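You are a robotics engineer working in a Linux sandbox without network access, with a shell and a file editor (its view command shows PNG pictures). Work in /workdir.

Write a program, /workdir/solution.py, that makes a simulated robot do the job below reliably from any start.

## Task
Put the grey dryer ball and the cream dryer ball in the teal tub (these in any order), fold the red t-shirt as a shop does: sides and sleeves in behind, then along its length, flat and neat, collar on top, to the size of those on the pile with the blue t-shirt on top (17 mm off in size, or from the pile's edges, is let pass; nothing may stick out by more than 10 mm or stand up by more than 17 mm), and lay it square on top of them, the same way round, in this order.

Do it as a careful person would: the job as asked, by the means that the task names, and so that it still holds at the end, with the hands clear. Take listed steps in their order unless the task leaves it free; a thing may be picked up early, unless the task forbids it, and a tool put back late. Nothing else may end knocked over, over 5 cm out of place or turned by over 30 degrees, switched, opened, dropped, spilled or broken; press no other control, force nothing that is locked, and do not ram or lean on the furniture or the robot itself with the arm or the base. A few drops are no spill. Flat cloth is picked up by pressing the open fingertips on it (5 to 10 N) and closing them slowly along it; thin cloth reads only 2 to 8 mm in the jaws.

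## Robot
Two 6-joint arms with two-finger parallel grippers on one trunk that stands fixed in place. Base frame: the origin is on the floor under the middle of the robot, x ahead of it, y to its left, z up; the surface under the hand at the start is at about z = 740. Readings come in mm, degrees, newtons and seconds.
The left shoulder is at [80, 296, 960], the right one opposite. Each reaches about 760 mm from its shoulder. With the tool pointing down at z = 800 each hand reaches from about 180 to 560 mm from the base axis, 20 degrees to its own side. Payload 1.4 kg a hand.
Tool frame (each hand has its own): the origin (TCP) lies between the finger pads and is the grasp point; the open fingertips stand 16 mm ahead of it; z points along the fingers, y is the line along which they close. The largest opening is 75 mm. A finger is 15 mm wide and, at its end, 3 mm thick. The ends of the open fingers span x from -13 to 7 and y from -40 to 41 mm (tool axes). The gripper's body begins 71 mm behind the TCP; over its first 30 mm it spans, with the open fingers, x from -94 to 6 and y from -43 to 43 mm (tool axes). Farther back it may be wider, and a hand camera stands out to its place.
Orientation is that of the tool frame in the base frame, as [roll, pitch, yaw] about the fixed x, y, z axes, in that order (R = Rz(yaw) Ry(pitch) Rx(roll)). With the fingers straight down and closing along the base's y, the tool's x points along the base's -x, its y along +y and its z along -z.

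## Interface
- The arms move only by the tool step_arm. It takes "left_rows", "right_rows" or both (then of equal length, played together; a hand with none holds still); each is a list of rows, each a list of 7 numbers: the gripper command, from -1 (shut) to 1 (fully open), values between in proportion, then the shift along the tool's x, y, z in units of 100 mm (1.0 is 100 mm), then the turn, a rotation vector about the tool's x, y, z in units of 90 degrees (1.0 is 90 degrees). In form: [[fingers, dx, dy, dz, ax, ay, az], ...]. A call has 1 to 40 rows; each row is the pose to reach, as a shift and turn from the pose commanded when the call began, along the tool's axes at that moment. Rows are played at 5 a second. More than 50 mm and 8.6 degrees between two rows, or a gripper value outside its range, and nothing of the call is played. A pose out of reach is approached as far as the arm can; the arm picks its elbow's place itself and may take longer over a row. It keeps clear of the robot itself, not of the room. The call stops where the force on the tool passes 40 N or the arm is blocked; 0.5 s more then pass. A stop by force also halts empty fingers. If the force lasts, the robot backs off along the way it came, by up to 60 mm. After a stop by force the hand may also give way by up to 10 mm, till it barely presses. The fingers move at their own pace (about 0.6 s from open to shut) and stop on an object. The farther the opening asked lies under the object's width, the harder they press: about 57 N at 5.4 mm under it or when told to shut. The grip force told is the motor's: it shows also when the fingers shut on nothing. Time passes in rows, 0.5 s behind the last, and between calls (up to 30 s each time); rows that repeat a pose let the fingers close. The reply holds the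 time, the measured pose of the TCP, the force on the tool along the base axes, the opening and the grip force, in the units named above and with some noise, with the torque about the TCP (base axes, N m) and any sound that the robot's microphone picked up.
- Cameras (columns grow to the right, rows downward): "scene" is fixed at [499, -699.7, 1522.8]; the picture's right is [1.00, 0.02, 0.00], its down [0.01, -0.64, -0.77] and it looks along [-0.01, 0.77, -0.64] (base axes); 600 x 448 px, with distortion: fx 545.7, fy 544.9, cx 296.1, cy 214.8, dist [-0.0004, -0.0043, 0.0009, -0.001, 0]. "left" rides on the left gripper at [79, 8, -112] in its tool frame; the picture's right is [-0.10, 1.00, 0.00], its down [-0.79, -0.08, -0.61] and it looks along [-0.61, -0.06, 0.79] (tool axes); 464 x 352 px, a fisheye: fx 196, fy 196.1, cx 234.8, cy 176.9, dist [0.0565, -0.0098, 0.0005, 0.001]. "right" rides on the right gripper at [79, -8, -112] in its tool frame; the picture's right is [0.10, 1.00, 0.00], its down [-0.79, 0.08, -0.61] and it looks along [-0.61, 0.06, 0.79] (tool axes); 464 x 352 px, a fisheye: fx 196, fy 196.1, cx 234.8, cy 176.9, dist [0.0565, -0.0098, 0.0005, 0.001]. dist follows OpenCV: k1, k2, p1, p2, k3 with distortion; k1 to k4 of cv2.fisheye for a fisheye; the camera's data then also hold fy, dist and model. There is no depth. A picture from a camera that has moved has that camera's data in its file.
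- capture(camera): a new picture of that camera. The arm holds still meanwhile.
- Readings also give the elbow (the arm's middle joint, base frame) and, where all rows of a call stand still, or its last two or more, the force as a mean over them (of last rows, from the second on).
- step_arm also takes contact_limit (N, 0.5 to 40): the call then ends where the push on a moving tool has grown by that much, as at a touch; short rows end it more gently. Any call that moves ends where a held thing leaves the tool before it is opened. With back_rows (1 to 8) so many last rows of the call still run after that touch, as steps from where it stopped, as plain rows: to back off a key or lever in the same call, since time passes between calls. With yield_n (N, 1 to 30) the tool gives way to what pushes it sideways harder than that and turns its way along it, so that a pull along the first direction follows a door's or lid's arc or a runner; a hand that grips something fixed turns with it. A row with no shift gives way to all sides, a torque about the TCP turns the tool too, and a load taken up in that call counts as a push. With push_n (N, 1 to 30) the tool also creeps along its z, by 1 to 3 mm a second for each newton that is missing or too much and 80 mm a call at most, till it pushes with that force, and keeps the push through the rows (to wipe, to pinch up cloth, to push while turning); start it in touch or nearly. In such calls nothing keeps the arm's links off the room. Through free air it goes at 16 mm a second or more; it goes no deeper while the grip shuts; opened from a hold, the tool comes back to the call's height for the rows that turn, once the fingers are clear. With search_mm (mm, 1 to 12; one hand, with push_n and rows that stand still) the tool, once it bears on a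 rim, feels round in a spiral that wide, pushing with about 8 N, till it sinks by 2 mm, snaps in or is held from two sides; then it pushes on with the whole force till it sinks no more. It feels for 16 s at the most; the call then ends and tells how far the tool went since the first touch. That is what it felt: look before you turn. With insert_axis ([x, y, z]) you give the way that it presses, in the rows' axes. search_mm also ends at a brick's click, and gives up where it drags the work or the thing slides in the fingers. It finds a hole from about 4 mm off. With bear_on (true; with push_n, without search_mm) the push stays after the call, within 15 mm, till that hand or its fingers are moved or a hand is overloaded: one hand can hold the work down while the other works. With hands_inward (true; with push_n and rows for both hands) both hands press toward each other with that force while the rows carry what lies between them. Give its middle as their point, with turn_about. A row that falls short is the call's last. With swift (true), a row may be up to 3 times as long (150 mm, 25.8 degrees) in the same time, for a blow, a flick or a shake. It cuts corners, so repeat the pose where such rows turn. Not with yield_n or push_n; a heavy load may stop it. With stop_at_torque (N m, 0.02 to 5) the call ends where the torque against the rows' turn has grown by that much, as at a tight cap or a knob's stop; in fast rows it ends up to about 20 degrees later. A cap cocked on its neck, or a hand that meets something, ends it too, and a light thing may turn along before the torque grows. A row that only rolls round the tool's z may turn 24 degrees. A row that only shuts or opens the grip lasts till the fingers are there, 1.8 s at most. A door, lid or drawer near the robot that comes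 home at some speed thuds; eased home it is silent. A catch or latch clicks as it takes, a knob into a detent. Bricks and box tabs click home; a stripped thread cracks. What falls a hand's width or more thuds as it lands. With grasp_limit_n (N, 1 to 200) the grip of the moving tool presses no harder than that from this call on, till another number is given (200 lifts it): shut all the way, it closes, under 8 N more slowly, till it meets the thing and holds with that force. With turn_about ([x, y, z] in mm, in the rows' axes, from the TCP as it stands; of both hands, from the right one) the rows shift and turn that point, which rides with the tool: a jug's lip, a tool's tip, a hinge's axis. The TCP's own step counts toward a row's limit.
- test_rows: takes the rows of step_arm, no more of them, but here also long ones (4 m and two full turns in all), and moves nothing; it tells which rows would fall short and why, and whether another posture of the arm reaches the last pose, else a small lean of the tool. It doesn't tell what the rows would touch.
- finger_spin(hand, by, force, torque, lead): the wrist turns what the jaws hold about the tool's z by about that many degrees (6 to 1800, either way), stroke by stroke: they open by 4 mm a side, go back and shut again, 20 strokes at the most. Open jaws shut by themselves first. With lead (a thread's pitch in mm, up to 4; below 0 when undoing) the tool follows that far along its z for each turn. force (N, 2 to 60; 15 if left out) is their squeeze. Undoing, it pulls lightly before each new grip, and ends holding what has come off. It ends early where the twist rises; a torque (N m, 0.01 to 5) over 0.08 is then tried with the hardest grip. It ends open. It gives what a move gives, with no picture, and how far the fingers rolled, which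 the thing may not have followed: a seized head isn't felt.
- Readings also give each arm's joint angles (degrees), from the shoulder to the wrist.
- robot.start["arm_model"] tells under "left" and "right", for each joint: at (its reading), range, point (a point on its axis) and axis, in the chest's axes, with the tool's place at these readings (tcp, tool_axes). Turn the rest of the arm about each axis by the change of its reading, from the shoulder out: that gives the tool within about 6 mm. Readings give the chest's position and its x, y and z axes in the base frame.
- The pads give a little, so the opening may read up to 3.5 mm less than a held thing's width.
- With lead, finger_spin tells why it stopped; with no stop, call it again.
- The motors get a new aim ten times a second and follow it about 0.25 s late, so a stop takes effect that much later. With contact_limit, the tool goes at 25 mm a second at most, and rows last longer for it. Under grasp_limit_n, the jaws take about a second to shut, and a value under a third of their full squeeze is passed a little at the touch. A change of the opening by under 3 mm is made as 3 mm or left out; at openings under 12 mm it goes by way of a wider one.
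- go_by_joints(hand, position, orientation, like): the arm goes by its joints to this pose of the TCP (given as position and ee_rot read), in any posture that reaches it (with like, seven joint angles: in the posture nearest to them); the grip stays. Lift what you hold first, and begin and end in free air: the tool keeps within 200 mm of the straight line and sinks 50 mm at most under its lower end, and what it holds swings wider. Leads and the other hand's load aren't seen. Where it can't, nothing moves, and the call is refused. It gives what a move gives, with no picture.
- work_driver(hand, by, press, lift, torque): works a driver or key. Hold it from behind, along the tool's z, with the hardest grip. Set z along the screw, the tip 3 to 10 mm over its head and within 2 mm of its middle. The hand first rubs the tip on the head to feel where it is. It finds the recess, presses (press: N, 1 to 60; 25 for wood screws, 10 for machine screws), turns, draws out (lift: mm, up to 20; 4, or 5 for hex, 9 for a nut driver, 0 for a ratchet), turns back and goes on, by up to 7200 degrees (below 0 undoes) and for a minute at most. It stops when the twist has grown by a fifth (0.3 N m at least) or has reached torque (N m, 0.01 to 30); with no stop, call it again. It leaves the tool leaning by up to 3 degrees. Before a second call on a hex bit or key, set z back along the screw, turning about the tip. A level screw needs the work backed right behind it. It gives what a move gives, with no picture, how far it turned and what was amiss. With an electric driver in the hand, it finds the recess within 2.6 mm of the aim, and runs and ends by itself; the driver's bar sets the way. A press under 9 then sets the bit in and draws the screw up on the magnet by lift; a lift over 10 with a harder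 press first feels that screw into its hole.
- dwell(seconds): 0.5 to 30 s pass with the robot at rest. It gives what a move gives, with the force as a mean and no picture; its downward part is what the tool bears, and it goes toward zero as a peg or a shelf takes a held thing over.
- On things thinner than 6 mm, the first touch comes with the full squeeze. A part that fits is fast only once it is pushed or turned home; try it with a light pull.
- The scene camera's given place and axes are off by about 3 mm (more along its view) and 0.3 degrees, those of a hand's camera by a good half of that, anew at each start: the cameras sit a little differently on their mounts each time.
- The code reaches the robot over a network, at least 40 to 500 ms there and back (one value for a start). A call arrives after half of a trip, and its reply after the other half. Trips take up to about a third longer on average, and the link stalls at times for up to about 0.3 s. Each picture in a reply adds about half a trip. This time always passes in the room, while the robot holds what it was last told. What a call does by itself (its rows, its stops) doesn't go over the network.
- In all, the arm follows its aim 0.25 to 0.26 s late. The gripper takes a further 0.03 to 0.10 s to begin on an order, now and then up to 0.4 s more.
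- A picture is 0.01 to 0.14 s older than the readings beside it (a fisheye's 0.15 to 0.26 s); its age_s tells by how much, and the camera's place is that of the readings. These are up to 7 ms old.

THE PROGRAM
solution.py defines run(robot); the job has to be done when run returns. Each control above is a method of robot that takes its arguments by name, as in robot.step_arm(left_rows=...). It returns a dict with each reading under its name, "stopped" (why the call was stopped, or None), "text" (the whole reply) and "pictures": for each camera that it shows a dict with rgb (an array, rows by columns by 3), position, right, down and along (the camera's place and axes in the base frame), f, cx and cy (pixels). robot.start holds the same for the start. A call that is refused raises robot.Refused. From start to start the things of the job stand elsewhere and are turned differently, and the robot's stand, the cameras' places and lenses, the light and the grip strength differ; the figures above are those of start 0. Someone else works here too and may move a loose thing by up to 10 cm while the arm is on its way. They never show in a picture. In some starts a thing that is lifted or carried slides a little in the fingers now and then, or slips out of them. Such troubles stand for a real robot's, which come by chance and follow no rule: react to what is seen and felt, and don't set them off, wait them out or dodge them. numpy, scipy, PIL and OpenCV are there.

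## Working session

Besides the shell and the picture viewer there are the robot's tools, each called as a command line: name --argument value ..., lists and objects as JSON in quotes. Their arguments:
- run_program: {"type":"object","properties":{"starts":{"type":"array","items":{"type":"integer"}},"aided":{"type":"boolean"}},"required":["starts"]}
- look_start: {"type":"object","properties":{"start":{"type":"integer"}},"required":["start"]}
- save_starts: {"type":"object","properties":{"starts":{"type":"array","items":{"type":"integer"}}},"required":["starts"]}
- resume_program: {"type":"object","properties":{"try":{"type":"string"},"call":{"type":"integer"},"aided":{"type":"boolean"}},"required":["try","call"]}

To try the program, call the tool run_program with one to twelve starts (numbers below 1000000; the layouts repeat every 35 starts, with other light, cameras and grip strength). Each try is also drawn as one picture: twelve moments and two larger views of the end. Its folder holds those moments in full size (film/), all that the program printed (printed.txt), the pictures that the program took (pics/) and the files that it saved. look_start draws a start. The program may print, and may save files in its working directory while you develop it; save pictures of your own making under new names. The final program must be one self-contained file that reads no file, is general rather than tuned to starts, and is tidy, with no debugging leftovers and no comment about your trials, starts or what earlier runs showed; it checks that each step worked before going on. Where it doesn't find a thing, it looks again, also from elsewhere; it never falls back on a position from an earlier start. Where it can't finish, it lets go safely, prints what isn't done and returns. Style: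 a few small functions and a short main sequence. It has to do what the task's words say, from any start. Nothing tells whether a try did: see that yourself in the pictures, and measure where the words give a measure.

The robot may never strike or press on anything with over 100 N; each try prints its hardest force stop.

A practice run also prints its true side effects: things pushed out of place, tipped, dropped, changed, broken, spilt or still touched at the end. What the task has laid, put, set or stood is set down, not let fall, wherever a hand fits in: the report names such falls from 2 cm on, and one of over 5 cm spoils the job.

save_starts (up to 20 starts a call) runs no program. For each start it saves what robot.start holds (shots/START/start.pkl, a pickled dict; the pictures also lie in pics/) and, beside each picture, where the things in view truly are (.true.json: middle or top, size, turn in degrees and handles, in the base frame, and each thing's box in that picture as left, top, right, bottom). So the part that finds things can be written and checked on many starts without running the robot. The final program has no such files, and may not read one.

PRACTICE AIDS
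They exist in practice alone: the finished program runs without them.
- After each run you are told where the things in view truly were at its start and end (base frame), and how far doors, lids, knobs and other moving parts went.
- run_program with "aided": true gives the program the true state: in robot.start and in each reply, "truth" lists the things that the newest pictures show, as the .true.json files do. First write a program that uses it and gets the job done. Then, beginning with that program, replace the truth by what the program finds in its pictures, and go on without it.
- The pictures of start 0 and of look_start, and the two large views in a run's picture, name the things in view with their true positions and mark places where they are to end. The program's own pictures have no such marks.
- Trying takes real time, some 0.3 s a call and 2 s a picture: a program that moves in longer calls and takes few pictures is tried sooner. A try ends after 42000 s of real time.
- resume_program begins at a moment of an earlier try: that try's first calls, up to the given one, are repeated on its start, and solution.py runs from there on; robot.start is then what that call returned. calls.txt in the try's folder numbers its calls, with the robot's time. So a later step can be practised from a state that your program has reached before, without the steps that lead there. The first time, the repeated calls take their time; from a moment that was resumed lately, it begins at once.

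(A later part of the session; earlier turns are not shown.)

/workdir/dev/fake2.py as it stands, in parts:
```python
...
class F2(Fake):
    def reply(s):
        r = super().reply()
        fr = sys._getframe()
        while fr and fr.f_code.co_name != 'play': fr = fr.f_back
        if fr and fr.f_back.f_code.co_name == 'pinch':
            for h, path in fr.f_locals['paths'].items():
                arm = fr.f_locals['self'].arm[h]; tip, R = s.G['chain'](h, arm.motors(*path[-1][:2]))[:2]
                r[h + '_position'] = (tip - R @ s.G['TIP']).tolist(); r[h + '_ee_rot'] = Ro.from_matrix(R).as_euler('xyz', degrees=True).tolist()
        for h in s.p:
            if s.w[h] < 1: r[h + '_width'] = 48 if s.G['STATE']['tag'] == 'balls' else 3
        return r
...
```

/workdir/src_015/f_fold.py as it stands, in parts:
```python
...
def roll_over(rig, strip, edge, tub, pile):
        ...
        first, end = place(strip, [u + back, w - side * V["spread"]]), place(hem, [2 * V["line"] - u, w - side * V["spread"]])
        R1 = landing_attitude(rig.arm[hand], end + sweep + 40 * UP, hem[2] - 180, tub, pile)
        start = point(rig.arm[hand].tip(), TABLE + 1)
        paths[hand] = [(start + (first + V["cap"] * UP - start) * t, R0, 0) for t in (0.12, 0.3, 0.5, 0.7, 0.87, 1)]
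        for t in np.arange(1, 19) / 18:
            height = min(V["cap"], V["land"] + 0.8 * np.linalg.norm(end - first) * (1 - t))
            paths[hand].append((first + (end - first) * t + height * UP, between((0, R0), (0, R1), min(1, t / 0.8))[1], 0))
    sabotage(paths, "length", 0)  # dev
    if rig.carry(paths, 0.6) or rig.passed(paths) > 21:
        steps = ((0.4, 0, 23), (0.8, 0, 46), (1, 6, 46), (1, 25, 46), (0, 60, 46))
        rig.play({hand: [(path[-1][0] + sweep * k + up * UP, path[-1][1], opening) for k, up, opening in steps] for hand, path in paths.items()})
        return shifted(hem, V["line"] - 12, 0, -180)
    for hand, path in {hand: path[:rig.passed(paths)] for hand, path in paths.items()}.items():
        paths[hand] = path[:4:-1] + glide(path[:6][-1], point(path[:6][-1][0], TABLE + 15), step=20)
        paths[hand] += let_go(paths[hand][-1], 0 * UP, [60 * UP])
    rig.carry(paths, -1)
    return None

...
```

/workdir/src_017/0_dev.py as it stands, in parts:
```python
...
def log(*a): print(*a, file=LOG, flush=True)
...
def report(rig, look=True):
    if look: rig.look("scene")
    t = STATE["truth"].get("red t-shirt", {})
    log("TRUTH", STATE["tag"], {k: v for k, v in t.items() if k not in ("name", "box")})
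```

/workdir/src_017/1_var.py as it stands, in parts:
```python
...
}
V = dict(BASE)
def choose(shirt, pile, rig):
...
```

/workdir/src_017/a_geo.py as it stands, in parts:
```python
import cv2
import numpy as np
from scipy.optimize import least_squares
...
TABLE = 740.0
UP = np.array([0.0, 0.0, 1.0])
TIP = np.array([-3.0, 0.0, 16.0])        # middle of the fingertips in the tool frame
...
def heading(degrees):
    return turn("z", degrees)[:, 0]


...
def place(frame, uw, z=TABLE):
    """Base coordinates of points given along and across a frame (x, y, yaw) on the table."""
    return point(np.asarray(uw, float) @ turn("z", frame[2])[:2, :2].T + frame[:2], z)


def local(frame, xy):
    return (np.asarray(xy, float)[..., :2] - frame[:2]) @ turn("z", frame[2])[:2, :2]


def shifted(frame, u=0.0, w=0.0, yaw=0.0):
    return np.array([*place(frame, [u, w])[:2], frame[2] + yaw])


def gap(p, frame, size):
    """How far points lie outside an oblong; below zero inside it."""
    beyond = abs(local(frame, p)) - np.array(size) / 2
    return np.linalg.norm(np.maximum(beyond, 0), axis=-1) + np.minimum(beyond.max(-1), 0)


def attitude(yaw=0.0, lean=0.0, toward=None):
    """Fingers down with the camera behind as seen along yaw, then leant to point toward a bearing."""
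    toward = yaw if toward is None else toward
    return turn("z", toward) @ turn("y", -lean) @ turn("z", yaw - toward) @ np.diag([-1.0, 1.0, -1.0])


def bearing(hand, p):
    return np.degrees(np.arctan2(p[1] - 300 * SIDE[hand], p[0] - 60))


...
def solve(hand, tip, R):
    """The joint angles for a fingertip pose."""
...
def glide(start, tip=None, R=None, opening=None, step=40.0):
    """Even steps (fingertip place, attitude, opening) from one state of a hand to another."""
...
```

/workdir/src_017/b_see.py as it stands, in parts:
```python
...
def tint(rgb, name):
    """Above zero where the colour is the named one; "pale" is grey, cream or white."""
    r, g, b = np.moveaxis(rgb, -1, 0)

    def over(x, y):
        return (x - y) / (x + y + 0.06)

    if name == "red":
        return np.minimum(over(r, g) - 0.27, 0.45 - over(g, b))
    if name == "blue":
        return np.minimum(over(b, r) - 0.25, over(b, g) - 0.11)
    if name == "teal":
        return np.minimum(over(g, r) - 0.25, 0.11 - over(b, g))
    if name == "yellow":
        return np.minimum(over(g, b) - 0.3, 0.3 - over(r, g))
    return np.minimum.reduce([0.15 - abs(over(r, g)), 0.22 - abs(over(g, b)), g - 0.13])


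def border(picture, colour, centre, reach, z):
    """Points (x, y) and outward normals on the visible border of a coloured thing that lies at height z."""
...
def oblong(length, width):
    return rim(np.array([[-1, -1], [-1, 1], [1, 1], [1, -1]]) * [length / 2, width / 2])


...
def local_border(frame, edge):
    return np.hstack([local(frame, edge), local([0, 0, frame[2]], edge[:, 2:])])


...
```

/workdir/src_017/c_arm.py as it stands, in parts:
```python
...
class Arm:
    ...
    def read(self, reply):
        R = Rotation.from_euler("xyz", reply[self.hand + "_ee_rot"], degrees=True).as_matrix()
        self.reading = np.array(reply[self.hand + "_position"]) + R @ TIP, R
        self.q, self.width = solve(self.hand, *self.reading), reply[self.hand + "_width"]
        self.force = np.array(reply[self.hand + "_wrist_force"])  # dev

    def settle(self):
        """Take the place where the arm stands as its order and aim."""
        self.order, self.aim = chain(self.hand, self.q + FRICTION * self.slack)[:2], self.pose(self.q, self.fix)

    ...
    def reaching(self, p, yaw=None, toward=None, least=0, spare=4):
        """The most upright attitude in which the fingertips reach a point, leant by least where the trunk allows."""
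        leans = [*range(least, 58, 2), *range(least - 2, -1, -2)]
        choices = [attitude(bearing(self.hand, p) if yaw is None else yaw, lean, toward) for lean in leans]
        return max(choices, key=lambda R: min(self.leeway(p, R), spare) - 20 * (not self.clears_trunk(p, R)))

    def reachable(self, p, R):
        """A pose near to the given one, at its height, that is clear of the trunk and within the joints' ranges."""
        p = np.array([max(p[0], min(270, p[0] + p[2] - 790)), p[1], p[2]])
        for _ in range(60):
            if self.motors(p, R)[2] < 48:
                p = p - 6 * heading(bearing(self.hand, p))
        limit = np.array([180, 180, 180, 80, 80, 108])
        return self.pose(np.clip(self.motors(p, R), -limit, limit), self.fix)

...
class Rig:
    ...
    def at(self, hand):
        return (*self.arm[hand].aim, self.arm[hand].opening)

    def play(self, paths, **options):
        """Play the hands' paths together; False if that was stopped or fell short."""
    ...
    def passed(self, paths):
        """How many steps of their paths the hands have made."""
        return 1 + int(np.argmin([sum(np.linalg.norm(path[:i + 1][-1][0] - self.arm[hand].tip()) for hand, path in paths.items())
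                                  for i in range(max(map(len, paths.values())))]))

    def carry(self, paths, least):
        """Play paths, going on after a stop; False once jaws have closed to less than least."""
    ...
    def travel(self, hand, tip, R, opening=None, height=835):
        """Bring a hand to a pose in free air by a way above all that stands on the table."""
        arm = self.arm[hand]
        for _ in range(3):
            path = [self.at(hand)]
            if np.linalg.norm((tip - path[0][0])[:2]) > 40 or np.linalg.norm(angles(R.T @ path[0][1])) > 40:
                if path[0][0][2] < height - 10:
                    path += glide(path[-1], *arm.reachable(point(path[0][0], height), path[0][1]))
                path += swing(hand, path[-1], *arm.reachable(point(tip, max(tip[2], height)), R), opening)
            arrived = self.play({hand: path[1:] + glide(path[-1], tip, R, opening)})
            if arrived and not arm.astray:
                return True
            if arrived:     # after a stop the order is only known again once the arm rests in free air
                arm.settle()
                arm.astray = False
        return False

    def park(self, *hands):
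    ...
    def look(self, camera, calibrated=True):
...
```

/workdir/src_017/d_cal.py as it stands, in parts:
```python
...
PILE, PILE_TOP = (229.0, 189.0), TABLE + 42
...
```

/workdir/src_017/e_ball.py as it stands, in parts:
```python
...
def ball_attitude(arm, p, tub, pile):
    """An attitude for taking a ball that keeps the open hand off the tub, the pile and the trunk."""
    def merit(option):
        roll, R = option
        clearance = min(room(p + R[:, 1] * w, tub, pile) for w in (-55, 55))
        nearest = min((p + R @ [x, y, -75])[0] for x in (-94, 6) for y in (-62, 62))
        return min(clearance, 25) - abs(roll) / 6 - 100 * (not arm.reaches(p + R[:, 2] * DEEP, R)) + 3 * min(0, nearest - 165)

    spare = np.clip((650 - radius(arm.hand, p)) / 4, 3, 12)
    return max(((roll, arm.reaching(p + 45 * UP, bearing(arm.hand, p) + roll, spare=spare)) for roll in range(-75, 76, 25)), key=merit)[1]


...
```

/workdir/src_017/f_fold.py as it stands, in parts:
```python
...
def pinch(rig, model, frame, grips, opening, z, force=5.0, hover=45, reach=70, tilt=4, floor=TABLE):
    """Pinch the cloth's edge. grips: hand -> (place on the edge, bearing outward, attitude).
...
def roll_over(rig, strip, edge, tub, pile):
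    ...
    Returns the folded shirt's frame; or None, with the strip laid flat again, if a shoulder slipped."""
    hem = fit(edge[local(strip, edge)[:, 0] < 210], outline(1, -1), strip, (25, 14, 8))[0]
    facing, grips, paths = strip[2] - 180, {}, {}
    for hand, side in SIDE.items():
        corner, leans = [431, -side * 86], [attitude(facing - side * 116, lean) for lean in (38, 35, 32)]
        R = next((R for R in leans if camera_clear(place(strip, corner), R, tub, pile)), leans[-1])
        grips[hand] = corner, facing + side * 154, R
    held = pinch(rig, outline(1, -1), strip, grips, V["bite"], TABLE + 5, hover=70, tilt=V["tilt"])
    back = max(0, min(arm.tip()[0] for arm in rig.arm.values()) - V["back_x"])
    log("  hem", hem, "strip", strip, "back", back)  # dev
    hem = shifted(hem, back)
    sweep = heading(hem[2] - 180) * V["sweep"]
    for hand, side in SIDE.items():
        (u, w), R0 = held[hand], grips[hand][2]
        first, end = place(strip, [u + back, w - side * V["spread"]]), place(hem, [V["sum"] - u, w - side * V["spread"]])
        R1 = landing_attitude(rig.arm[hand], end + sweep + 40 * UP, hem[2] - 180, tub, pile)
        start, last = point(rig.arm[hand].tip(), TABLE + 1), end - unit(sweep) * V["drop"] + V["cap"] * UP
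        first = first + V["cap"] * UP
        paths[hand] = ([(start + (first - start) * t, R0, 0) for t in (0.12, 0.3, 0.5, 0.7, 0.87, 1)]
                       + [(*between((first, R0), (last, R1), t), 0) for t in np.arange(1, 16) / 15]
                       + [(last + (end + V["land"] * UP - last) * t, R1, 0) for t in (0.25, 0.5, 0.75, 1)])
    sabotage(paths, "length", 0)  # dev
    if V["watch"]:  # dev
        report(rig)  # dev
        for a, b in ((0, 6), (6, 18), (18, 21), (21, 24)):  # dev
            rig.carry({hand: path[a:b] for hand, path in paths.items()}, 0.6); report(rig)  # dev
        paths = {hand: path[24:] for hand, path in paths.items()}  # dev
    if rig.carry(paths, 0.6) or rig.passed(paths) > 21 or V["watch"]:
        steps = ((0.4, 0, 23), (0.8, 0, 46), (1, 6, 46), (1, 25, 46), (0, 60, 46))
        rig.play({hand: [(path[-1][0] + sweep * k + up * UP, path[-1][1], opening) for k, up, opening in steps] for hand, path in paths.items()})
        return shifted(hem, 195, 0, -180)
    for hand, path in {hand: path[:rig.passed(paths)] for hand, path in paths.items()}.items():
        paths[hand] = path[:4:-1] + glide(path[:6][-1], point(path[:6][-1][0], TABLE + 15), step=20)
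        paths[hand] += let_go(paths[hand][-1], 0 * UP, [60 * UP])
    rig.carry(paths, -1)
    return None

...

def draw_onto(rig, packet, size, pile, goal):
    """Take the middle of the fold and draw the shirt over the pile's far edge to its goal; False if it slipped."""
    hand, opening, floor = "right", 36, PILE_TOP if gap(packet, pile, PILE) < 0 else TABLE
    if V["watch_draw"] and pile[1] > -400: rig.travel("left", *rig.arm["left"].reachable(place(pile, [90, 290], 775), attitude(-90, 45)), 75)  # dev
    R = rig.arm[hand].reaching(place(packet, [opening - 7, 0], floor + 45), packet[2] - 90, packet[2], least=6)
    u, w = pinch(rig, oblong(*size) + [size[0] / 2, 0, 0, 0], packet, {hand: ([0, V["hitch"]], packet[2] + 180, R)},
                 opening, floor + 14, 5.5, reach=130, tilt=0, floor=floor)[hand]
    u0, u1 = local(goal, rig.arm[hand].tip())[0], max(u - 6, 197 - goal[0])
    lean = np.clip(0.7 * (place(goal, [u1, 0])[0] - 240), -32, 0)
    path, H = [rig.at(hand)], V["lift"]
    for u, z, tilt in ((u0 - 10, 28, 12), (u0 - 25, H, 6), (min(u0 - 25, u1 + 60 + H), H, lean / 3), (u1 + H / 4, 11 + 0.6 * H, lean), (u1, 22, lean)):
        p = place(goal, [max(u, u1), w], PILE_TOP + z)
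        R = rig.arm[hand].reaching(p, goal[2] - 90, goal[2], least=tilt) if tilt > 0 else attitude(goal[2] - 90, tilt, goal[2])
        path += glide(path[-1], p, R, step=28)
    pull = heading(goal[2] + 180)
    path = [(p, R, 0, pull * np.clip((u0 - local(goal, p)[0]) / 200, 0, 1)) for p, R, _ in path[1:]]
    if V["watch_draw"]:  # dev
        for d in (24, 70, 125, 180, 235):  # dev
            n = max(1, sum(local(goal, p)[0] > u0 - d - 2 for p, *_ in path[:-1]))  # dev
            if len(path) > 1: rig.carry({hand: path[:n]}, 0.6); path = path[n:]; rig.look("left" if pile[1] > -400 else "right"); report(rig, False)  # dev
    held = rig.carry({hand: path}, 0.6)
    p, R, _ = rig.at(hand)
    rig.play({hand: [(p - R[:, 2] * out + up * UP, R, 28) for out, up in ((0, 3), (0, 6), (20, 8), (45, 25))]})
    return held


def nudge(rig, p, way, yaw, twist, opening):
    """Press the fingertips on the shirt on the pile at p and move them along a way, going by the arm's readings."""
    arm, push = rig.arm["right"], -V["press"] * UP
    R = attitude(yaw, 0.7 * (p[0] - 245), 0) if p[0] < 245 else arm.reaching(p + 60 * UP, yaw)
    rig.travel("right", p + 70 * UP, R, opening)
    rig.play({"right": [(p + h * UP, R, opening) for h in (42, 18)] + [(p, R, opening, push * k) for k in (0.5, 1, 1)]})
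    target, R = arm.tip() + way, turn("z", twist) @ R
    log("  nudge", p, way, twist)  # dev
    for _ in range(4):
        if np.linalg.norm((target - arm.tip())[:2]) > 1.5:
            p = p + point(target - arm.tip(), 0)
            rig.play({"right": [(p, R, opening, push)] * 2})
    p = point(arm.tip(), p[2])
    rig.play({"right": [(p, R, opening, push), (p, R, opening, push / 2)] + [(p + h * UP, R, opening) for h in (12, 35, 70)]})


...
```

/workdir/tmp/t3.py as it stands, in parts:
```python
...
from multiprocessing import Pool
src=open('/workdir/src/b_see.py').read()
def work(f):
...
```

```bash
cd /workdir && python - <<'E'
def sub(f, a, b):
    s=open(f).read(); assert s.count(a)==1, (f, a, s.count(a)); open(f,'w').write(s.replace(a,b))
sub('src/b_see.py','g - 0.13','g - 0.05')
sub('src/c_arm.py','''        self.q, self.width = solve(self.hand, *self.reading), reply[self.hand + "_width"]
''','''        self.q, self.width = solve(self.hand, *self.reading), reply[self.hand + "_width"]
        self.joints = list(reply[self.hand + "_joint angles"])
''')
sub('src/c_arm.py','''            arrived = self.play({hand: path[1:] + glide(path[-1], tip, R, opening)})
            if arrived and not arm.astray:
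                return True
            if arrived:     # after a stop the order is only known again once the arm rests in free air
                arm.settle()
                arm.astray = False
        return False
''','''            if self.play({hand: path[1:] + glide(path[-1], tip, R, opening)}):
                return self.reorder(arm)

    def reorder(self, arm):
        """After a stop the pose that the rows count from is only roughly known: order it anew, in free air."""
        if arm.astray:
            tip, R = arm.order
            with suppress(self.robot.Refused):
                arm.read(self.robot.go_by_joints(hand=arm.hand, position=(tip - R @ TIP).tolist(), like=arm.joints,
                                                 orientation=Rotation.from_matrix(R).as_euler("xyz", degrees=True).tolist()))
                arm.astray = False
                log("  reordered", arm.hand, arm.tip() - arm.aim[0])  # dev
''')
sub('src/a_geo.py','import cv2\n','from contextlib import suppress\n\nimport cv2\n')
sub('src/c_arm.py','''    def reachable(self''','''    def upright(self, p, yaw, near, spare=4):
        """Like reaching, but leant to point at the trunk where the point is nearer to it than x = near."""
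        return attitude(yaw, max(0.6 * (p[0] - near), -30), 0) if p[0] < near else self.reaching(p, yaw, spare=spare)

    def reachable(self''')
sub('src/e_ball.py','arm.reaching(p + 45 * UP, bearing(arm.hand, p) + roll, spare=spare)','arm.upright(p + 45 * UP, bearing(arm.hand, p) + roll, 262, spare)')
sub('src/f_fold.py','R = attitude(yaw, 0.7 * (p[0] - 245), 0) if p[0] < 245 else arm.reaching(p + 60 * UP, yaw)','R = arm.upright(p + 60 * UP, yaw, 250)')
sub('src/f_fold.py','''    back = max(0, min(arm.tip()[0] for arm in rig.arm.values()) - V["back_x"])
    log("  hem", hem, "strip", strip, "back", back)  # dev
    hem = shifted(hem, back)
    sweep = heading(hem[2] - 180) * V["sweep"]
''','''    back = min(place(strip, uw)[0] for uw in held.values()) - V["back_x"]
    log("  hem", hem, "strip", strip, "back", back)  # dev
    hem = shifted(hem, back + local(hem, strip)[0])
    sweep = heading(hem[2] - 180) * V["sweep"]
    reach = 2 * np.mean([u for u, _ in held.values()]) - V["span"]
''')
sub('src/f_fold.py','place(hem, [V["sum"] - u, w - side * V["spread"]])','place(hem, [V["sum"] - u, w - side * V["spread"]])')
E
grep -n "def roll_over" -A42 src/f_fold.py | head -30
```

```text
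239:def roll_over(rig, strip, edge, tub, pile):
240-    """Lift the strip's shoulders, which point at the robot, draw it straight and roll them over onto its hem.
241-
242-    Returns the folded shirt's frame; or None, with the strip laid flat again, if a shoulder slipped."""
243-    hem = fit(edge[local(strip, edge)[:, 0] < 210], outline(1, -1), strip, (25, 14, 8))[0]
244-    facing, grips, paths = strip[2] - 180, {}, {}
245-    for hand, side in SIDE.items():
246-        corner, leans = [431, -side * 86], [attitude(facing - side * 116, lean) for lean in (38, 35, 32)]
247-        R = next((R for R in leans if camera_clear(place(strip, corner), R, tub, pile)), leans[-1])
248-        grips[hand] = corner, facing + side * 154, R
249-    held = pinch(rig, outline(1, -1), strip, grips, V["bite"], TABLE + 5, hover=70, tilt=V["tilt"])
250-    back = min(place(strip, uw)[0] for uw in held.values()) - V["back_x"]
251-    log("  hem", hem, "strip", strip, "back", back)  # dev
252-    hem = shifted(hem, back + local(hem, strip)[0])
253-    sweep = heading(hem[2] - 180) * V["sweep"]
254-    reach = 2 * np.mean([u for u, _ in held.values()]) - V["span"]
255-    for hand, side in SIDE.items():
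256-        (u, w), R0 = held[hand], grips[hand][2]
257-        first, end = place(strip, [u + back, w - side * V["spread"]]), place(hem, [V["sum"] - u, w - side * V["spread"]])
258-        R1 = landing_attitude(rig.arm[hand], end + sweep + 40 * UP, hem[2] - 180, tub, pile)
259-        start, last = point(rig.arm[hand].tip(), TABLE + 1), end - unit(sweep) * V["drop"] + V["cap"] * UP
260-        first = first + V["cap"] * UP
261-        paths[hand] = ([(start + (first - start) * t, R0, 0) for t in (0.12, 0.3, 0.5, 0.7, 0.87, 1)]
262-                       + [(*between((first, R0), (last, R1), t), 0) for t in np.arange(1, 16) / 15]
263-                       + [(last + (end + V["land"] * UP - last) * t, R1, 0) for t in (0.25, 0.5, 0.75, 1)])
264-    sabotage(paths, "length", 0)  # dev
265-    if V["watch"]:  # dev
266-        report(rig)  # dev
267-        for a, b in ((0, 6), (6, 18), (18, 21), (21, 24)):  # dev
268-            rig.carry({hand: path[a:b] for hand, path in paths.items()}, 0.6); report(rig)  # dev
```

```bash
cd /workdir && python - <<'E'
def sub(f, a, b):
    s=open(f).read(); assert s.count(a)==1, (f, a, s.count(a)); open(f,'w').write(s.replace(a,b))
sub('src/f_fold.py','''    reach = 2 * np.mean([u for u, _ in held.values()]) - V["span"]
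''','')
s=open('src/f_fold.py').read()
a=s.index('    if V["watch"]:  # dev'); b=s.index('        steps = ((0.4')
s=s[:a]+'    if rig.carry(paths, 0.6) or rig.passed(paths) > 21:\n'+s[b:]
a=s.index('def draw_onto'); b=s.index('def nudge')
s=s[:a]+'''def trailing(picture, goal, u, size):
    """How far to the left of its goal the collar end of the shirt trails while it is drawn by its fold, now at u."""
    u, w, _, across = local_border(goal, border(picture, "red", place(goal, [u + 170, 0]), 170, TABLE + 8)).T
    side = w[(across > 0.8) & (w > 25) & (u > u.max(initial=0) - 60)]
    log("  trailing", np.median(side) - size[1] / 2 + 6, len(side))  # dev
    return np.median(side) - size[1] / 2 + 6 if len(side) > 15 else 0


def draw_onto(rig, packet, size, pile, goal):
    """Take the middle of the fold and draw the shirt over the pile's far edge to its goal; False if it slipped."""
    hand, opening, floor = "right", 36, PILE_TOP if gap(packet, pile, PILE) < 0 else TABLE
    R = rig.arm[hand].reaching(place(packet, [opening - 7, 0], floor + 45), packet[2] - 90, packet[2], least=6)
    u, w = pinch(rig, oblong(*size) + [size[0] / 2, 0, 0, 0], packet, {hand: ([0, V["hitch"]], packet[2] + 180, R)},
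                 opening, floor + 14, 5.5, reach=130, tilt=0, floor=floor)[hand]
    end = max(u - 6, 193 - goal[0])
    length, lean = local(goal, rig.arm[hand].tip())[0] - end, np.clip(0.7 * (place(goal, [end, 0])[0] - 240), -32, 0)
    legs = [[(length - 10, 28, 12), (length - 25, 75, 6)], [(135, 75, lean / 3)], [(V["turn_at"], 75 - 19 * (135 - V["turn_at"]) / 116, lean), (19, 56, lean), (0, 22, lean)]]
    trails, pull = [], heading(goal[2] + 180)
    for leg in legs:
        path, aside = [rig.at(hand)], np.clip(-V["gain"] @ np.array([trails[0], trails[-1]]), -36, 36) if trails else 0
        log("  aside", aside)  # dev
        for left, z, tilt in leg:
            left = min(left, length - 10)
            p = place(goal, [end + left, w], PILE_TOP + z)
            R = rig.arm[hand].reaching(p, goal[2] - 90, goal[2], least=tilt) if tilt > 0 else attitude(goal[2] - 90, tilt, goal[2])
            path += glide(path[-1], p, R, step=28)
        path = [(p, R, 0, pull * np.clip((length + end - local(goal, p)[0]) / 200, 0, 1)) for p, R, _ in path[1:]]
'''+s[b:]
open('src/f_fold.py','w').write(s)
E
echo
```

```text
(no output)
```

```bash
cd /workdir && python - <<'E'
s=open('src/f_fold.py').read()
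a=s.index('    legs = [[(length - 10'); b=s.index('def nudge')
s=s[:a]+'''    trails, aside = [], 0
    for leg in ([length - 10, length - 25], [length - 55, 135], [105, 50], [19, 0]):  # V
        path = [rig.at(hand)]
        for left in (min(left, length - 10) for left in leg):
            z = min(np.interp(length - left, [10, 25], [28, 75]), np.interp(left, [0, 19, 135], [22, 56, 75]))
            p = place(goal, [end + left, w + aside * min(1, left / V["turn_at"])], PILE_TOP + z)
            tilt = np.interp(left, [19, 135, length - 25, length - 10], [lean, lean / 3, 6, 12]) if length > 160 else lean
            R = rig.arm[hand].reaching(p, goal[2] - 90, goal[2], least=int(tilt)) if tilt > 0 else attitude(goal[2] - 90, tilt, goal[2])
            pull = heading(goal[2] + 180) * min(1, (length - left) / 200)
            path += [(*step, pull) for step in glide(path[-1], p, R, step=28)]
        held = rig.carry({hand: path[1:]}, 0.6)
        if not held or leg[-1] == 0:
            break
        trails.append(trailing(rig.look(hand), goal, end + leg[-1], size))
        report(rig, False)  # dev
        if leg[-1] > 100:  # V
            aside = np.clip(-V["gain"][0] * trails[0] - V["gain"][1] * trails[-1], -36, 36)
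        log("  aside", aside)  # dev
    p, R, _ = rig.at(hand)
    rig.play({hand: [(p - R[:, 2] * out + up * UP, R, 28) for out, up in ((0, 3), (0, 6), (20, 8), (45, 25))]})
    return held


'''+s[b:]
open('src/f_fold.py','w').write(s)
s=open('src/1_var.py').read()
a=s.index('BASE ='); b=s.index('V = dict')
s=s[:a]+'''BASE = dict(near_line=84, far_line=99, slant=40, bite=30, back_x=218, cap=110, sweep=12, spread=8, sum=407, land=30, drop=45, aside=62, tilt=3,
            hitch=7.5, gain=(0.7, 0.65), turn_at=50, press=6, pat_u=40, enough=10, extra=5, spot=125, press_yaw=-90, slip=None)
VARIANTS = {
    0: dict(), 1: dict(hitch=2), 4: dict(hitch=12), 6: dict(hitch=2, turn_at=19), 7: dict(hitch=12, turn_at=19), 10: dict(turn_at=19),
    11: dict(hitch=2, turn_at=19), 14: dict(hitch=2), 17: dict(hitch=12), 19: dict(turn_at=19), 29: dict(), 33: dict(hitch=12, turn_at=19),
}
'''+s[b:]
open('src/1_var.py','w').write(s)
E
cat dev/fake_patch.py 2>/dev/null; grep -n "def \|class " dev/fake.py; ./build.sh; SOFT=1 SEED=3 python dev/fake2.py 0 1 4 6 7 10 11 14 17 19 29 33 2>&1 | cut -c1-420
```

```text
6:class Refused(Exception): pass
7:class Fake:
9:    def __init__(s, k):
14:    def reply(s):
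19:    def step_arm(s, **k):
31:    def test_rows(s, **k): return dict(text='every row is in reach')
32:    def capture(s, camera): return dict(pictures=s.start['pictures'], truth=s.start['truth'])
33:def check(G, f):
45:def main(k, patch=None):
Traceback (most recent call last):
  File "/workdir/dev/fake2.py", line 97, in <module>
    for k in sys.argv[1:]: main(int(k))
                           ~~~~^^^^^^^^
  File "/workdir/dev/fake2.py", line 90, in main
    G['run'](f); print(k, 'time', round(f.t)); check(G, f, T)
    ~~~~~~~~^^^
  File "<string>", line 1288, in run
  File "<string>", line 708, in calibrate
  File "<string>", line 577, in park
  File "<string>", line 561, in travel
  File "<string>", line 520, in play
  File "<string>", line 419, in read
KeyError: 'left_joint angles'
```

```bash
cd /workdir && sed -i "s/        r = super().reply()/        r = super().reply(); r['left_joint angles'] = r['right_joint angles'] = [0] * 7/" dev/fake2.py && SOFT=1 SEED=3 python dev/fake2.py 0 1 4 6 7 10 11 14 17 19 29 33 2>&1 | grep -v slant | cut -c1-420
```

```text
numpy/_core/fromnumeric.py:3860: RuntimeWarning: Mean of empty slice.
  return _methods._mean(a, axis=axis, dtype=dtype,
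numpy/_core/_methods.py:144: RuntimeWarning: invalid value encountered in scalar divide
  ret = ret.dtype.type(ret / rcount)
0 time 385
    {('balls', 'l', 'tip teal'): -27, ('side 2', 'fore', 'fore'): 132, ('side 2', 'cam', 'hand'): 131, ('side 2', 'cam', 'finger'): 131, ('turn', 'r', 'camfloor'): -7, ('draw', 'r', 'tip fold'): 19, ('square', 'r', 'tip fold'): 0}
1 time 389
    {('balls', 'l', 'tip teal'): -16, ('side 1', 'fore', 'fore'): 117, ('side 1', 'hand', 'cam'): 106, ('side 1', 'finger', 'cam'): 120, ('side 2', 'finger', 'cam'): 122, ('side 2', 'fore', 'fore'): 124, ('side 2', 'cam', 'hand'): 123, ('turn', 'wrist', 'fore'): 124, ('length', 'bodies'): 41, ('length', 'r', 'camfloor'): 0, ('length', 'finger', 'finger'): 126, ('draw', 'r', 'tip fold'): -60, ('square', 'r', 'tip fold
4 time 390
    {('balls', 'l', 'tip teal'): -20, ('side 1', 'fore', 'fore'): 125, ('side 1', 'hand', 'cam'): 119, ('side 1', 'finger', 'cam'): 129, ('side 2', 'fore', 'fore'): 127, ('length', 'bodies'): 48, ('draw', 'r', 'tip fold'): 23, ('square', 'r', 'tip fold'): -2}
6 time 390
    {('balls', 'l', 'tip teal'): -21, ('side 1', 'wrist', 'fore'): 134, ('side 1', 'fore', 'fore'): 118, ('side 1', 'hand', 'cam'): 132, ('side 2', 'fore', 'fore'): 126, ('side 2', 'cam', 'hand'): 117, ('length', 'bodies'): 48, ('draw', 'r', 'tip fold'): -70, ('square', 'r', 'tip fold'): -7}
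7 time 392
    {('balls', 'l', 'tip teal'): -26, ('side 1', 'fore', 'fore'): 130, ('side 1', 'hand', 'cam'): 132, ('side 2', 'fore', 'fore'): 133, ('square', 'r', 'tip fold'): 5}
10 time 411
    {('balls', 'l', 'tip teal'): -27, ('side 1', 'fore', 'fore'): 127, ('side 1', 'cam', 'hand'): 113, ('side 1', 'cam', 'finger'): 122, ('side 2', 'cam', 'finger'): 125, ('side 2', 'fore', 'fore'): 126, ('length', 'bodies'): 57, ('square', 'r', 'tip fold'): 5}
11 time 394
    {('balls', 'l', 'tip teal'): -24, ('side 1', 'fore', 'fore'): 112, ('side 1', 'cam', 'hand'): 130, ('side 2', 'fore', 'fore'): 118, ('side 2', 'hand', 'cam'): 119, ('turn', 'l', 'camfloor'): -18, ('length', 'l', 'camfloor'): -14, ('length', 'bodies'): 54, ('draw', 'r', 'tip fold'): 24, ('square', 'r', 'tip fold'): -4}
14 time 392
    {('balls', 'l', 'tip teal'): -24, ('side 1', 'fore', 'fore'): 118, ('side 2', 'fore', 'fore'): 121, ('turn', 'l', 'camfloor'): -46, ('length', 'bodies'): 58, ('behind', 'r', 'camfloor'): -21, ('draw', 'r', 'tip fold'): -77, ('square', 'r', 'tip fold'): -9}
17 time 394
    {('balls', 'l', 'tip teal'): -18, ('draw', 'r', 'tip fold'): 20, ('square', 'r', 'tip fold'): -2}
19 time 386
    {('balls', 'l', 'tip teal'): -23, ('side 1', 'fore', 'fore'): 120, ('side 1', 'hand', 'cam'): 120, ('side 2', 'fore', 'fore'): 124, ('side 2', 'cam', 'hand'): 130, ('length', 'r', 'plate'): 1, ('length', 'finger', 'finger'): 122, ('length', 'bodies'): 51, ('draw', 'r', 'tip fold'): -44, ('square', 'r', 'tip fold'): 2}
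29 time 388
    {('balls', 'l', 'tip teal'): -14, ('side 1', 'fore', 'fore'): 119, ('side 1', 'cam', 'hand'): 114, ('side 1', 'cam', 'finger'): 125, ('side 2', 'fore', 'fore'): 121, ('side 2', 'hand', 'cam'): 116, ('length', 'l', 'plate'): 7, ('length', 'finger', 'finger'): 133, ('length', 'bodies'): 36, ('draw', 'r', 'tip fold'): 17, ('square', 'r', 'tip fold'): -10}
33 time 409
    {('balls', 'l', 'tip teal'): -21, ('turn', 'r', 'camfloor'): -5, ('square', 'r', 'tip fold'): 2}
```

```bash
cd /workdir && cp -r src src_019
```

```text
(no output)
```

run_program --starts '[280,281,284,286,287,290,291,294,297,299,309,313]' --aided true

```text
start 280: the program ran to its end; ended at 238 s after 134 calls; force stops 0; side effects: none; picture: runs/019_start280/film.png
truly, at the start (base frame, mm): grey dryer ball middle [389.0, 312.0, 764.0], turned -107.0 degrees; teal tub top [520.0, 430.0, 744.0], turned -90.0 degrees; cream dryer ball middle [704.0, -203.0, 764.0], turned -145.0 degrees; red t-shirt middle [506.0, 80.0, 742.0], its own corners (two of the hem, then the upper outer ends) [[274.0, -87.0, 742.0], [275.0, 246.0, 742.0], [621.0, 332.0, 743.0], [621.0, -173.0, 743.0]], the middle of its top edge [709.0, 80.0, 742.0], 100% lying open; teal tub middle [520.0, 430.0, 762.0], turned -90.0 degrees; folded blue t-shirt middle [383.0, -317.0, 771.0], turned -87.0 degrees; folded yellow t-shirt middle [383.0, -313.0, 750.0], turned -89.0 degrees
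truly, at the end (base frame, mm): grey dryer ball middle [474.0, 430.0, 768.0], turned -109.0 degrees; teal tub top [520.0, 430.0, 744.0], turned -90.0 degrees; cream dryer ball middle [558.0, 429.0, 769.0], turned -78.0 degrees; red t-shirt middle [471.0, 84.0, 744.0], its own corners (two of the hem, then the upper outer ends) [[248.0, -80.0, 744.0], [248.0, 243.0, 742.0], [597.0, 323.0, 742.0], [499.0, -105.0, 744.0]], the middle of its top edge [675.0, 69.0, 742.0], 95% lying open; folded blue t-shirt middle [383.0, -317.0, 771.0], turned -87.0 degrees; folded yellow t-shirt middle [383.0, -313.0, 750.0], turned -89.0 degrees; teal tub middle [520.0, 430.0, 762.0], turned -90.0 degrees
Stopped because the cloth could not be pinched. Not done: the shirt's sides folded in; the shirt folded along its length; the shirt square on the pile.

start 281: the program ran to its end; ended at 483 s after 184 calls; force stops 0; side effects: none; picture: runs/019_start281/film.png
truly, at the start (base frame, mm): grey dryer ball middle [312.0, 242.0, 764.0], turned -113.0 degrees; teal tub top [420.0, 380.0, 744.0], turned -90.0 degrees; cream dryer ball middle [564.0, -354.0, 764.0], turned 56.0 degrees; red t-shirt middle [406.0, 30.0, 742.0], its own corners (two of the hem, then the upper outer ends) [[174.0, -137.0, 742.0], [175.0, 196.0, 742.0], [521.0, 282.0, 743.0], [521.0, -223.0, 743.0]], the middle of its top edge [609.0, 30.0, 742.0], 100% lying open; folded blue t-shirt middle [288.0, -333.0, 771.0], turned -89.0 degrees; folded yellow t-shirt middle [286.0, -330.0, 750.0], turned -91.0 degrees; teal tub middle [420.0, 380.0, 762.0], turned -90.0 degrees
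truly, at the end (base frame, mm): grey dryer ball middle [467.0, 381.0, 768.0], turned -102.0 degrees; teal tub top [420.0, 380.0, 744.0], turned -90.0 degrees; cream dryer ball middle [377.0, 379.0, 768.0], turned 141.0 degrees; red t-shirt middle [274.0, -330.0, 793.0], its own corners (two of the hem, then the upper outer ends) [[337.0, -305.0, 790.0], [338.0, -345.0, 790.0], [332.0, -292.0, 792.0], [323.0, -377.0, 796.0]], the middle of its top edge [401.0, -330.0, 783.0], 29% lying open; folded blue t-shirt middle [288.0, -333.0, 771.0], turned -89.0 degrees; folded yellow t-shirt middle [286.0, -330.0, 750.0], turned -91.0 degrees; teal tub middle [420.0, 380.0, 762.0], turned -90.0 degrees

start 284: the program ran to its end; ended at 434 s after 191 calls; force stops 0; side effects: none; picture: runs/019_start284/film.png
truly, at the start (base frame, mm): grey dryer ball middle [224.0, 248.0, 764.0], turned -76.0 degrees; teal tub top [420.0, 380.0, 744.0], turned -90.0 degrees; cream dryer ball middle [461.0, -359.0, 764.0], turned -99.0 degrees; red t-shirt middle [406.0, 30.0, 742.0], its own corners (two of the hem, then the upper outer ends) [[174.0, -137.0, 742.0], [175.0, 196.0, 742.0], [521.0, 282.0, 743.0], [521.0, -223.0, 743.0]], the middle of its top edge [609.0, 30.0, 742.0], 100% lying open; folded blue t-shirt middle [279.0, -367.0, 771.0], turned -88.0 degrees; folded yellow t-shirt middle [278.0, -364.0, 750.0], turned -91.0 degrees; teal tub middle [420.0, 380.0, 762.0], turned -90.0 degrees
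truly, at the end (base frame, mm): grey dryer ball middle [370.0, 378.0, 769.0], turned -64.0 degrees; cream dryer ball middle [462.0, 371.0, 769.0], turned -14.0 degrees; red t-shirt middle [273.0, -364.0, 792.0], its own corners (two of the hem, then the upper outer ends) [[335.0, -329.0, 790.0], [342.0, -369.0, 790.0], [331.0, -319.0, 794.0], [325.0, -411.0, 796.0]], the middle of its top edge [394.0, -361.0, 783.0], 30% lying open; folded blue t-shirt middle [278.0, -368.0, 771.0], turned -88.0 degrees; folded yellow t-shirt middle [278.0, -364.0, 750.0], turned -91.0 degrees; teal tub middle [420.0, 380.0, 762.0], turned -90.0 degrees

start 286: the program ran to its end; ended at 482 s after 182 calls; force stops 0; side effects: none; picture: runs/019_start286/film.png
truly, at the start (base frame, mm): grey dryer ball middle [321.0, 271.0, 764.0], turned -123.0 degrees; teal tub top [470.0, 380.0, 744.0], turned -90.0 degrees; cream dryer ball middle [573.0, -299.0, 764.0], turned 51.0 degrees; red t-shirt middle [456.0, 30.0, 742.0], its own corners (two of the hem, then the upper outer ends) [[224.0, -137.0, 742.0], [225.0, 196.0, 742.0], [571.0, 282.0, 743.0], [571.0, -223.0, 743.0]], the middle of its top edge [659.0, 30.0, 742.0], 100% lying open; folded blue t-shirt middle [336.0, -343.0, 771.0], turned -86.0 degrees; folded yellow t-shirt middle [337.0, -338.0, 750.0], turned -89.0 degrees; teal tub middle [470.0, 380.0, 762.0], turned -90.0 degrees
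truly, at the end (base frame, mm): grey dryer ball middle [519.0, 381.0, 768.0], turned -115.0 degrees; teal tub top [470.0, 380.0, 744.0], turned -90.0 degrees; cream dryer ball middle [424.0, 379.0, 768.0], turned 131.0 degrees; red t-shirt middle [332.0, -340.0, 792.0], its own corners (two of the hem, then the upper outer ends) [[397.0, -306.0, 791.0], [405.0, -348.0, 790.0], [370.0, -303.0, 791.0], [390.0, -377.0, 797.0]], the middle of its top edge [452.0, -342.0, 782.0], 30% lying open; folded blue t-shirt middle [335.0, -343.0, 771.0], turned -86.0 degrees; folded yellow t-shirt middle [337.0, -338.0, 750.0], turned -89.0 degrees; teal tub middle [470.0, 380.0, 762.0], turned -90.0 degrees

start 287: the program ran to its end; ended at 452 s after 186 calls; force stops 0; side effects: none; picture: runs/019_start287/film.png
truly, at the start (base frame, mm): grey dryer ball middle [384.0, 302.0, 764.0], turned -61.0 degrees; teal tub top [470.0, 430.0, 744.0], turned -90.0 degrees; cream dryer ball middle [579.0, -287.0, 764.0], turned 124.0 degrees; red t-shirt middle [456.0, 80.0, 742.0], its own corners (two of the hem, then the upper outer ends) [[224.0, -87.0, 742.0], [225.0, 246.0, 742.0], [571.0, 332.0, 743.0], [571.0, -173.0, 743.0]], the middle of its top edge [659.0, 80.0, 742.0], 100% lying open; folded blue t-shirt middle [334.0, -280.0, 771.0], turned -91.0 degrees; folded yellow t-shirt middle [333.0, -278.0, 750.0], turned -93.0 degrees; teal tub middle [470.0, 430.0, 762.0], turned -90.0 degrees
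truly, at the end (base frame, mm): grey dryer ball middle [498.0, 427.0, 769.0], turned -64.0 degrees; teal tub top [470.0, 430.0, 744.0], turned -90.0 degrees; cream dryer ball middle [426.0, 430.0, 768.0], turned -157.0 degrees; red t-shirt middle [325.0, -278.0, 793.0], its own corners (two of the hem, then the upper outer ends) [[387.0, -258.0, 790.0], [387.0, -300.0, 790.0], [379.0, -236.0, 792.0], [373.0, -322.0, 796.0]], the middle of its top edge [449.0, -275.0, 783.0], 29% lying open; folded blue t-shirt middle [334.0, -280.0, 771.0], turned -91.0 degrees; folded yellow t-shirt middle [333.0, -278.0, 750.0], turned -93.0 degrees; teal tub middle [470.0, 430.0, 762.0], turned -90.0 degrees

start 290: the program ran to its end; ended at 444 s after 195 calls; force stops 0; side effects: none; picture: runs/019_start290/film.png
truly, at the start (base frame, mm): grey dryer ball middle [291.0, 190.0, 764.0], turned -70.0 degrees; teal tub top [470.0, 330.0, 744.0], turned -90.0 degrees; cream dryer ball middle [651.0, -343.0, 764.0], turned -11.0 degrees; red t-shirt middle [456.0, -20.0, 742.0], its own corners (two of the hem, then the upper outer ends) [[224.0, -187.0, 742.0], [225.0, 146.0, 742.0], [571.0, 232.0, 743.0], [571.0, -273.0, 743.0]], the middle of its top edge [659.0, -20.0, 742.0], 100% lying open; folded blue t-shirt middle [335.0, -366.0, 771.0], turned -86.0 degrees; folded yellow t-shirt middle [336.0, -360.0, 750.0], turned -88.0 degrees; teal tub middle [470.0, 330.0, 762.0], turned -90.0 degrees
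truly, at the end (base frame, mm): grey dryer ball middle [503.0, 331.0, 768.0], turned -44.0 degrees; teal tub top [470.0, 330.0, 744.0], turned -90.0 degrees; cream dryer ball middle [426.0, 329.0, 769.0], turned 65.0 degrees; red t-shirt middle [330.0, -364.0, 793.0], its own corners (two of the hem, then the upper outer ends) [[395.0, -336.0, 791.0], [403.0, -382.0, 790.0], [380.0, -323.0, 806.0], [329.0, -342.0, 798.0]], the middle of its top edge [453.0, -362.0, 782.0], 30% lying open; folded blue t-shirt middle [336.0, -365.0, 771.0], turned -86.0 degrees; folded yellow t-shirt middle [336.0, -360.0, 750.0], turned -88.0 degrees; teal tub middle [470.0, 330.0, 762.0], turned -90.0 degrees

start 291: the program ran to its end; ended at 437 s after 182 calls; force stops 0; side effects: none; picture: runs/019_start291/film.png
truly, at the start (base frame, mm): grey dryer ball middle [289.0, 163.0, 764.0], turned -82.0 degrees; teal tub top [420.0, 280.0, 744.0], turned -90.0 degrees; cream dryer ball middle [520.0, -376.0, 764.0], turned 58.0 degrees; red t-shirt middle [406.0, -70.0, 742.0], its own corners (two of the hem, then the upper outer ends) [[174.0, -237.0, 742.0], [175.0, 96.0, 742.0], [521.0, 182.0, 743.0], [521.0, -323.0, 743.0]], the middle of its top edge [609.0, -70.0, 742.0], 100% lying open; folded blue t-shirt middle [280.0, -444.0, 771.0], turned -88.0 degrees; folded yellow t-shirt middle [279.0, -440.0, 750.0], turned -90.0 degrees; teal tub middle [420.0, 280.0, 762.0], turned -90.0 degrees
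truly, at the end (base frame, mm): grey dryer ball middle [466.0, 280.0, 768.0], turned -53.0 degrees; teal tub top [420.0, 280.0, 744.0], turned -90.0 degrees; cream dryer ball middle [369.0, 279.0, 769.0], turned 146.0 degrees; red t-shirt middle [280.0, -439.0, 792.0], its own corners (two of the hem, then the upper outer ends) [[335.0, -406.0, 790.0], [340.0, -443.0, 790.0], [327.0, -389.0, 797.0], [339.0, -474.0, 791.0]], the middle of its top edge [399.0, -447.0, 770.0], 30% lying open; folded blue t-shirt middle [278.0, -444.0, 771.0], turned -88.0 degrees; folded yellow t-shirt middle [279.0, -440.0, 750.0], turned -90.0 degrees; teal tub middle [420.0, 280.0, 762.0], turned -90.0 degrees

start 294: the program ran to its end; ended at 461 s after 200 calls; force stops 0; side effects: none; picture: runs/019_start294/film.png
truly, at the start (base frame, mm): grey dryer ball middle [385.0, 136.0, 764.0], turned -58.0 degrees; teal tub top [520.0, 230.0, 744.0], turned -90.0 degrees; cream dryer ball middle [658.0, -459.0, 764.0], turned -160.0 degrees; red t-shirt middle [506.0, -120.0, 742.0], its own corners (two of the hem, then the upper outer ends) [[274.0, -287.0, 742.0], [275.0, 46.0, 742.0], [621.0, 132.0, 743.0], [621.0, -373.0, 743.0]], the middle of its top edge [709.0, -120.0, 742.0], 100% lying open; folded blue t-shirt middle [391.0, -489.0, 771.0], turned -83.0 degrees; folded yellow t-shirt middle [391.0, -482.0, 750.0], turned -85.0 degrees; teal tub middle [520.0, 230.0, 762.0], turned -90.0 degrees
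truly, at the end (base frame, mm): grey dryer ball middle [490.0, 247.0, 769.0], turned -161.0 degrees; cream dryer ball middle [547.0, 225.0, 769.0], turned -63.0 degrees; red t-shirt middle [391.0, -479.0, 792.0], its own corners (two of the hem, then the upper outer ends) [[454.0, -463.0, 787.0], [460.0, -499.0, 790.0], [446.0, -428.0, 798.0], [451.0, -512.0, 793.0]], the middle of its top edge [511.0, -467.0, 792.0], 29% lying open; folded blue t-shirt middle [391.0, -489.0, 771.0], turned -83.0 degrees; folded yellow t-shirt middle [391.0, -482.0, 750.0], turned -85.0 degrees; teal tub middle [519.0, 230.0, 762.0], turned -90.0 degrees
Stopped because the folded shirt does not match the pile's edges. Not done: the shirt square on the pile.

start 297: the program ran to its end; ended at 494 s after 188 calls; force stops 0; side effects: none; picture: runs/019_start297/film.png
truly, at the start (base frame, mm): grey dryer ball middle [296.0, 147.0, 764.0], turned -125.0 degrees; teal tub top [470.0, 280.0, 744.0], turned -90.0 degrees; cream dryer ball middle [619.0, -357.0, 764.0], turned -89.0 degrees; red t-shirt middle [456.0, -70.0, 742.0], its own corners (two of the hem, then the upper outer ends) [[224.0, -237.0, 742.0], [225.0, 96.0, 742.0], [571.0, 182.0, 743.0], [571.0, -323.0, 743.0]], the middle of its top edge [659.0, -70.0, 742.0], 100% lying open; folded blue t-shirt middle [336.0, -433.0, 771.0], turned -87.0 degrees; folded yellow t-shirt middle [335.0, -429.0, 750.0], turned -90.0 degrees; teal tub middle [470.0, 280.0, 762.0], turned -90.0 degrees
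truly, at the end (base frame, mm): grey dryer ball middle [506.0, 280.0, 768.0], turned -93.0 degrees; teal tub top [470.0, 280.0, 744.0], turned -90.0 degrees; cream dryer ball middle [421.0, 277.0, 769.0], turned -5.0 degrees; red t-shirt middle [328.0, -428.0, 792.0], its own corners (two of the hem, then the upper outer ends) [[390.0, -400.0, 790.0], [399.0, -437.0, 790.0], [379.0, -382.0, 797.0], [389.0, -462.0, 791.0]], the middle of its top edge [452.0, -439.0, 782.0], 30% lying open; folded blue t-shirt middle [335.0, -433.0, 771.0], turned -87.0 degrees; folded yellow t-shirt middle [335.0, -429.0, 750.0], turned -90.0 degrees; teal tub middle [470.0, 280.0, 762.0], turned -90.0 degrees

start 299: the program ran to its end; ended at 397 s after 182 calls; force stops 0; side effects: none; picture: runs/019_start299/film.png
truly, at the start (base frame, mm): grey dryer ball middle [341.0, 332.0, 764.0], turned -97.0 degrees; teal tub top [420.0, 430.0, 744.0], turned -90.0 degrees; cream dryer ball middle [581.0, -208.0, 764.0], turned -102.0 degrees; red t-shirt middle [406.0, 80.0, 742.0], its own corners (two of the hem, then the upper outer ends) [[174.0, -87.0, 742.0], [175.0, 246.0, 742.0], [521.0, 332.0, 743.0], [521.0, -173.0, 743.0]], the middle of its top edge [609.0, 80.0, 742.0], 100% lying open; folded blue t-shirt middle [288.0, -283.0, 771.0], turned -89.0 degrees; folded yellow t-shirt middle [286.0, -280.0, 750.0], turned -91.0 degrees; teal tub middle [420.0, 430.0, 762.0], turned -90.0 degrees
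truly, at the end (base frame, mm): grey dryer ball middle [375.0, 430.0, 768.0], turned -130.0 degrees; teal tub top [421.0, 430.0, 744.0], turned -90.0 degrees; cream dryer ball middle [468.0, 426.0, 768.0], turned -35.0 degrees; red t-shirt middle [279.0, -281.0, 793.0], its own corners (two of the hem, then the upper outer ends) [[339.0, -263.0, 791.0], [346.0, -296.0, 789.0], [306.0, -283.0, 786.0], [335.0, -329.0, 796.0]], the middle of its top edge [403.0, -279.0, 782.0], 29% lying open; folded blue t-shirt middle [287.0, -283.0, 771.0], turned -89.0 degrees; teal tub middle [421.0, 430.0, 762.0], turned -90.0 degrees; folded yellow t-shirt middle [286.0, -280.0, 750.0], turned -91.0 degrees

start 309: the program ran to its end; ended at 429 s after 188 calls; force stops 0; side effects: none; picture: runs/019_start309/film.png
truly, at the start (base frame, mm): grey dryer ball middle [380.0, 117.0, 764.0], turned -74.0 degrees; teal tub top [420.0, 230.0, 744.0], turned -90.0 degrees; cream dryer ball middle [545.0, -423.0, 764.0], turned -102.0 degrees; red t-shirt middle [406.0, -120.0, 742.0], its own corners (two of the hem, then the upper outer ends) [[174.0, -287.0, 742.0], [175.0, 46.0, 742.0], [521.0, 132.0, 743.0], [521.0, -373.0, 743.0]], the middle of its top edge [609.0, -120.0, 742.0], 100% lying open; folded blue t-shirt middle [287.0, -531.0, 771.0], turned -90.0 degrees; teal tub middle [420.0, 230.0, 762.0], turned -90.0 degrees; folded yellow t-shirt middle [285.0, -529.0, 750.0], turned -93.0 degrees
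truly, at the end (base frame, mm): grey dryer ball middle [470.0, 231.0, 769.0], turned -18.0 degrees; teal tub top [420.0, 230.0, 744.0], turned -90.0 degrees; cream dryer ball middle [373.0, 224.0, 769.0], turned -16.0 degrees; red t-shirt middle [283.0, -526.0, 792.0], its own corners (two of the hem, then the upper outer ends) [[353.0, -510.0, 790.0], [356.0, -552.0, 790.0], [338.0, -487.0, 797.0], [324.0, -545.0, 787.0]], the middle of its top edge [403.0, -516.0, 782.0], 30% lying open; folded blue t-shirt middle [287.0, -531.0, 771.0], turned -90.0 degrees; folded yellow t-shirt middle [285.0, -529.0, 750.0], turned -93.0 degrees; teal tub middle [420.0, 230.0, 762.0], turned -90.0 degrees

start 313: the program ran to its end; ended at 490 s after 184 calls; force stops 0; side effects: none; picture: runs/019_start313/film.png
truly, at the start (base frame, mm): grey dryer ball middle [452.0, 217.0, 764.0], turned -110.0 degrees; teal tub top [520.0, 330.0, 744.0], turned -90.0 degrees; cream dryer ball middle [576.0, -381.0, 764.0], turned -170.0 degrees; red t-shirt middle [506.0, -20.0, 742.0], its own corners (two of the hem, then the upper outer ends) [[274.0, -187.0, 742.0], [275.0, 146.0, 742.0], [621.0, 232.0, 743.0], [621.0, -273.0, 743.0]], the middle of its top edge [709.0, -20.0, 742.0], 100% lying open; folded blue t-shirt middle [384.0, -412.0, 771.0], turned -92.0 degrees; folded yellow t-shirt middle [382.0, -411.0, 750.0], turned -95.0 degrees; teal tub middle [520.0, 330.0, 762.0], turned -90.0 degrees
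truly, at the end (base frame, mm): grey dryer ball middle [472.0, 330.0, 768.0], turned -72.0 degrees; teal tub top [520.0, 330.0, 744.0], turned -90.0 degrees; cream dryer ball middle [569.0, 330.0, 769.0], turned -83.0 degrees; red t-shirt middle [389.0, -404.0, 792.0], its own corners (two of the hem, then the upper outer ends) [[456.0, -378.0, 793.0], [460.0, -416.0, 792.0], [441.0, -359.0, 798.0], [429.0, -403.0, 786.0]], the middle of its top edge [504.0, -413.0, 773.0], 29% lying open; folded blue t-shirt middle [384.0, -412.0, 771.0], turned -92.0 degrees; folded yellow t-shirt middle [382.0, -411.0, 750.0], turned -95.0 degrees; teal tub middle [520.0, 330.0, 762.0], turned -90.0 degrees
```

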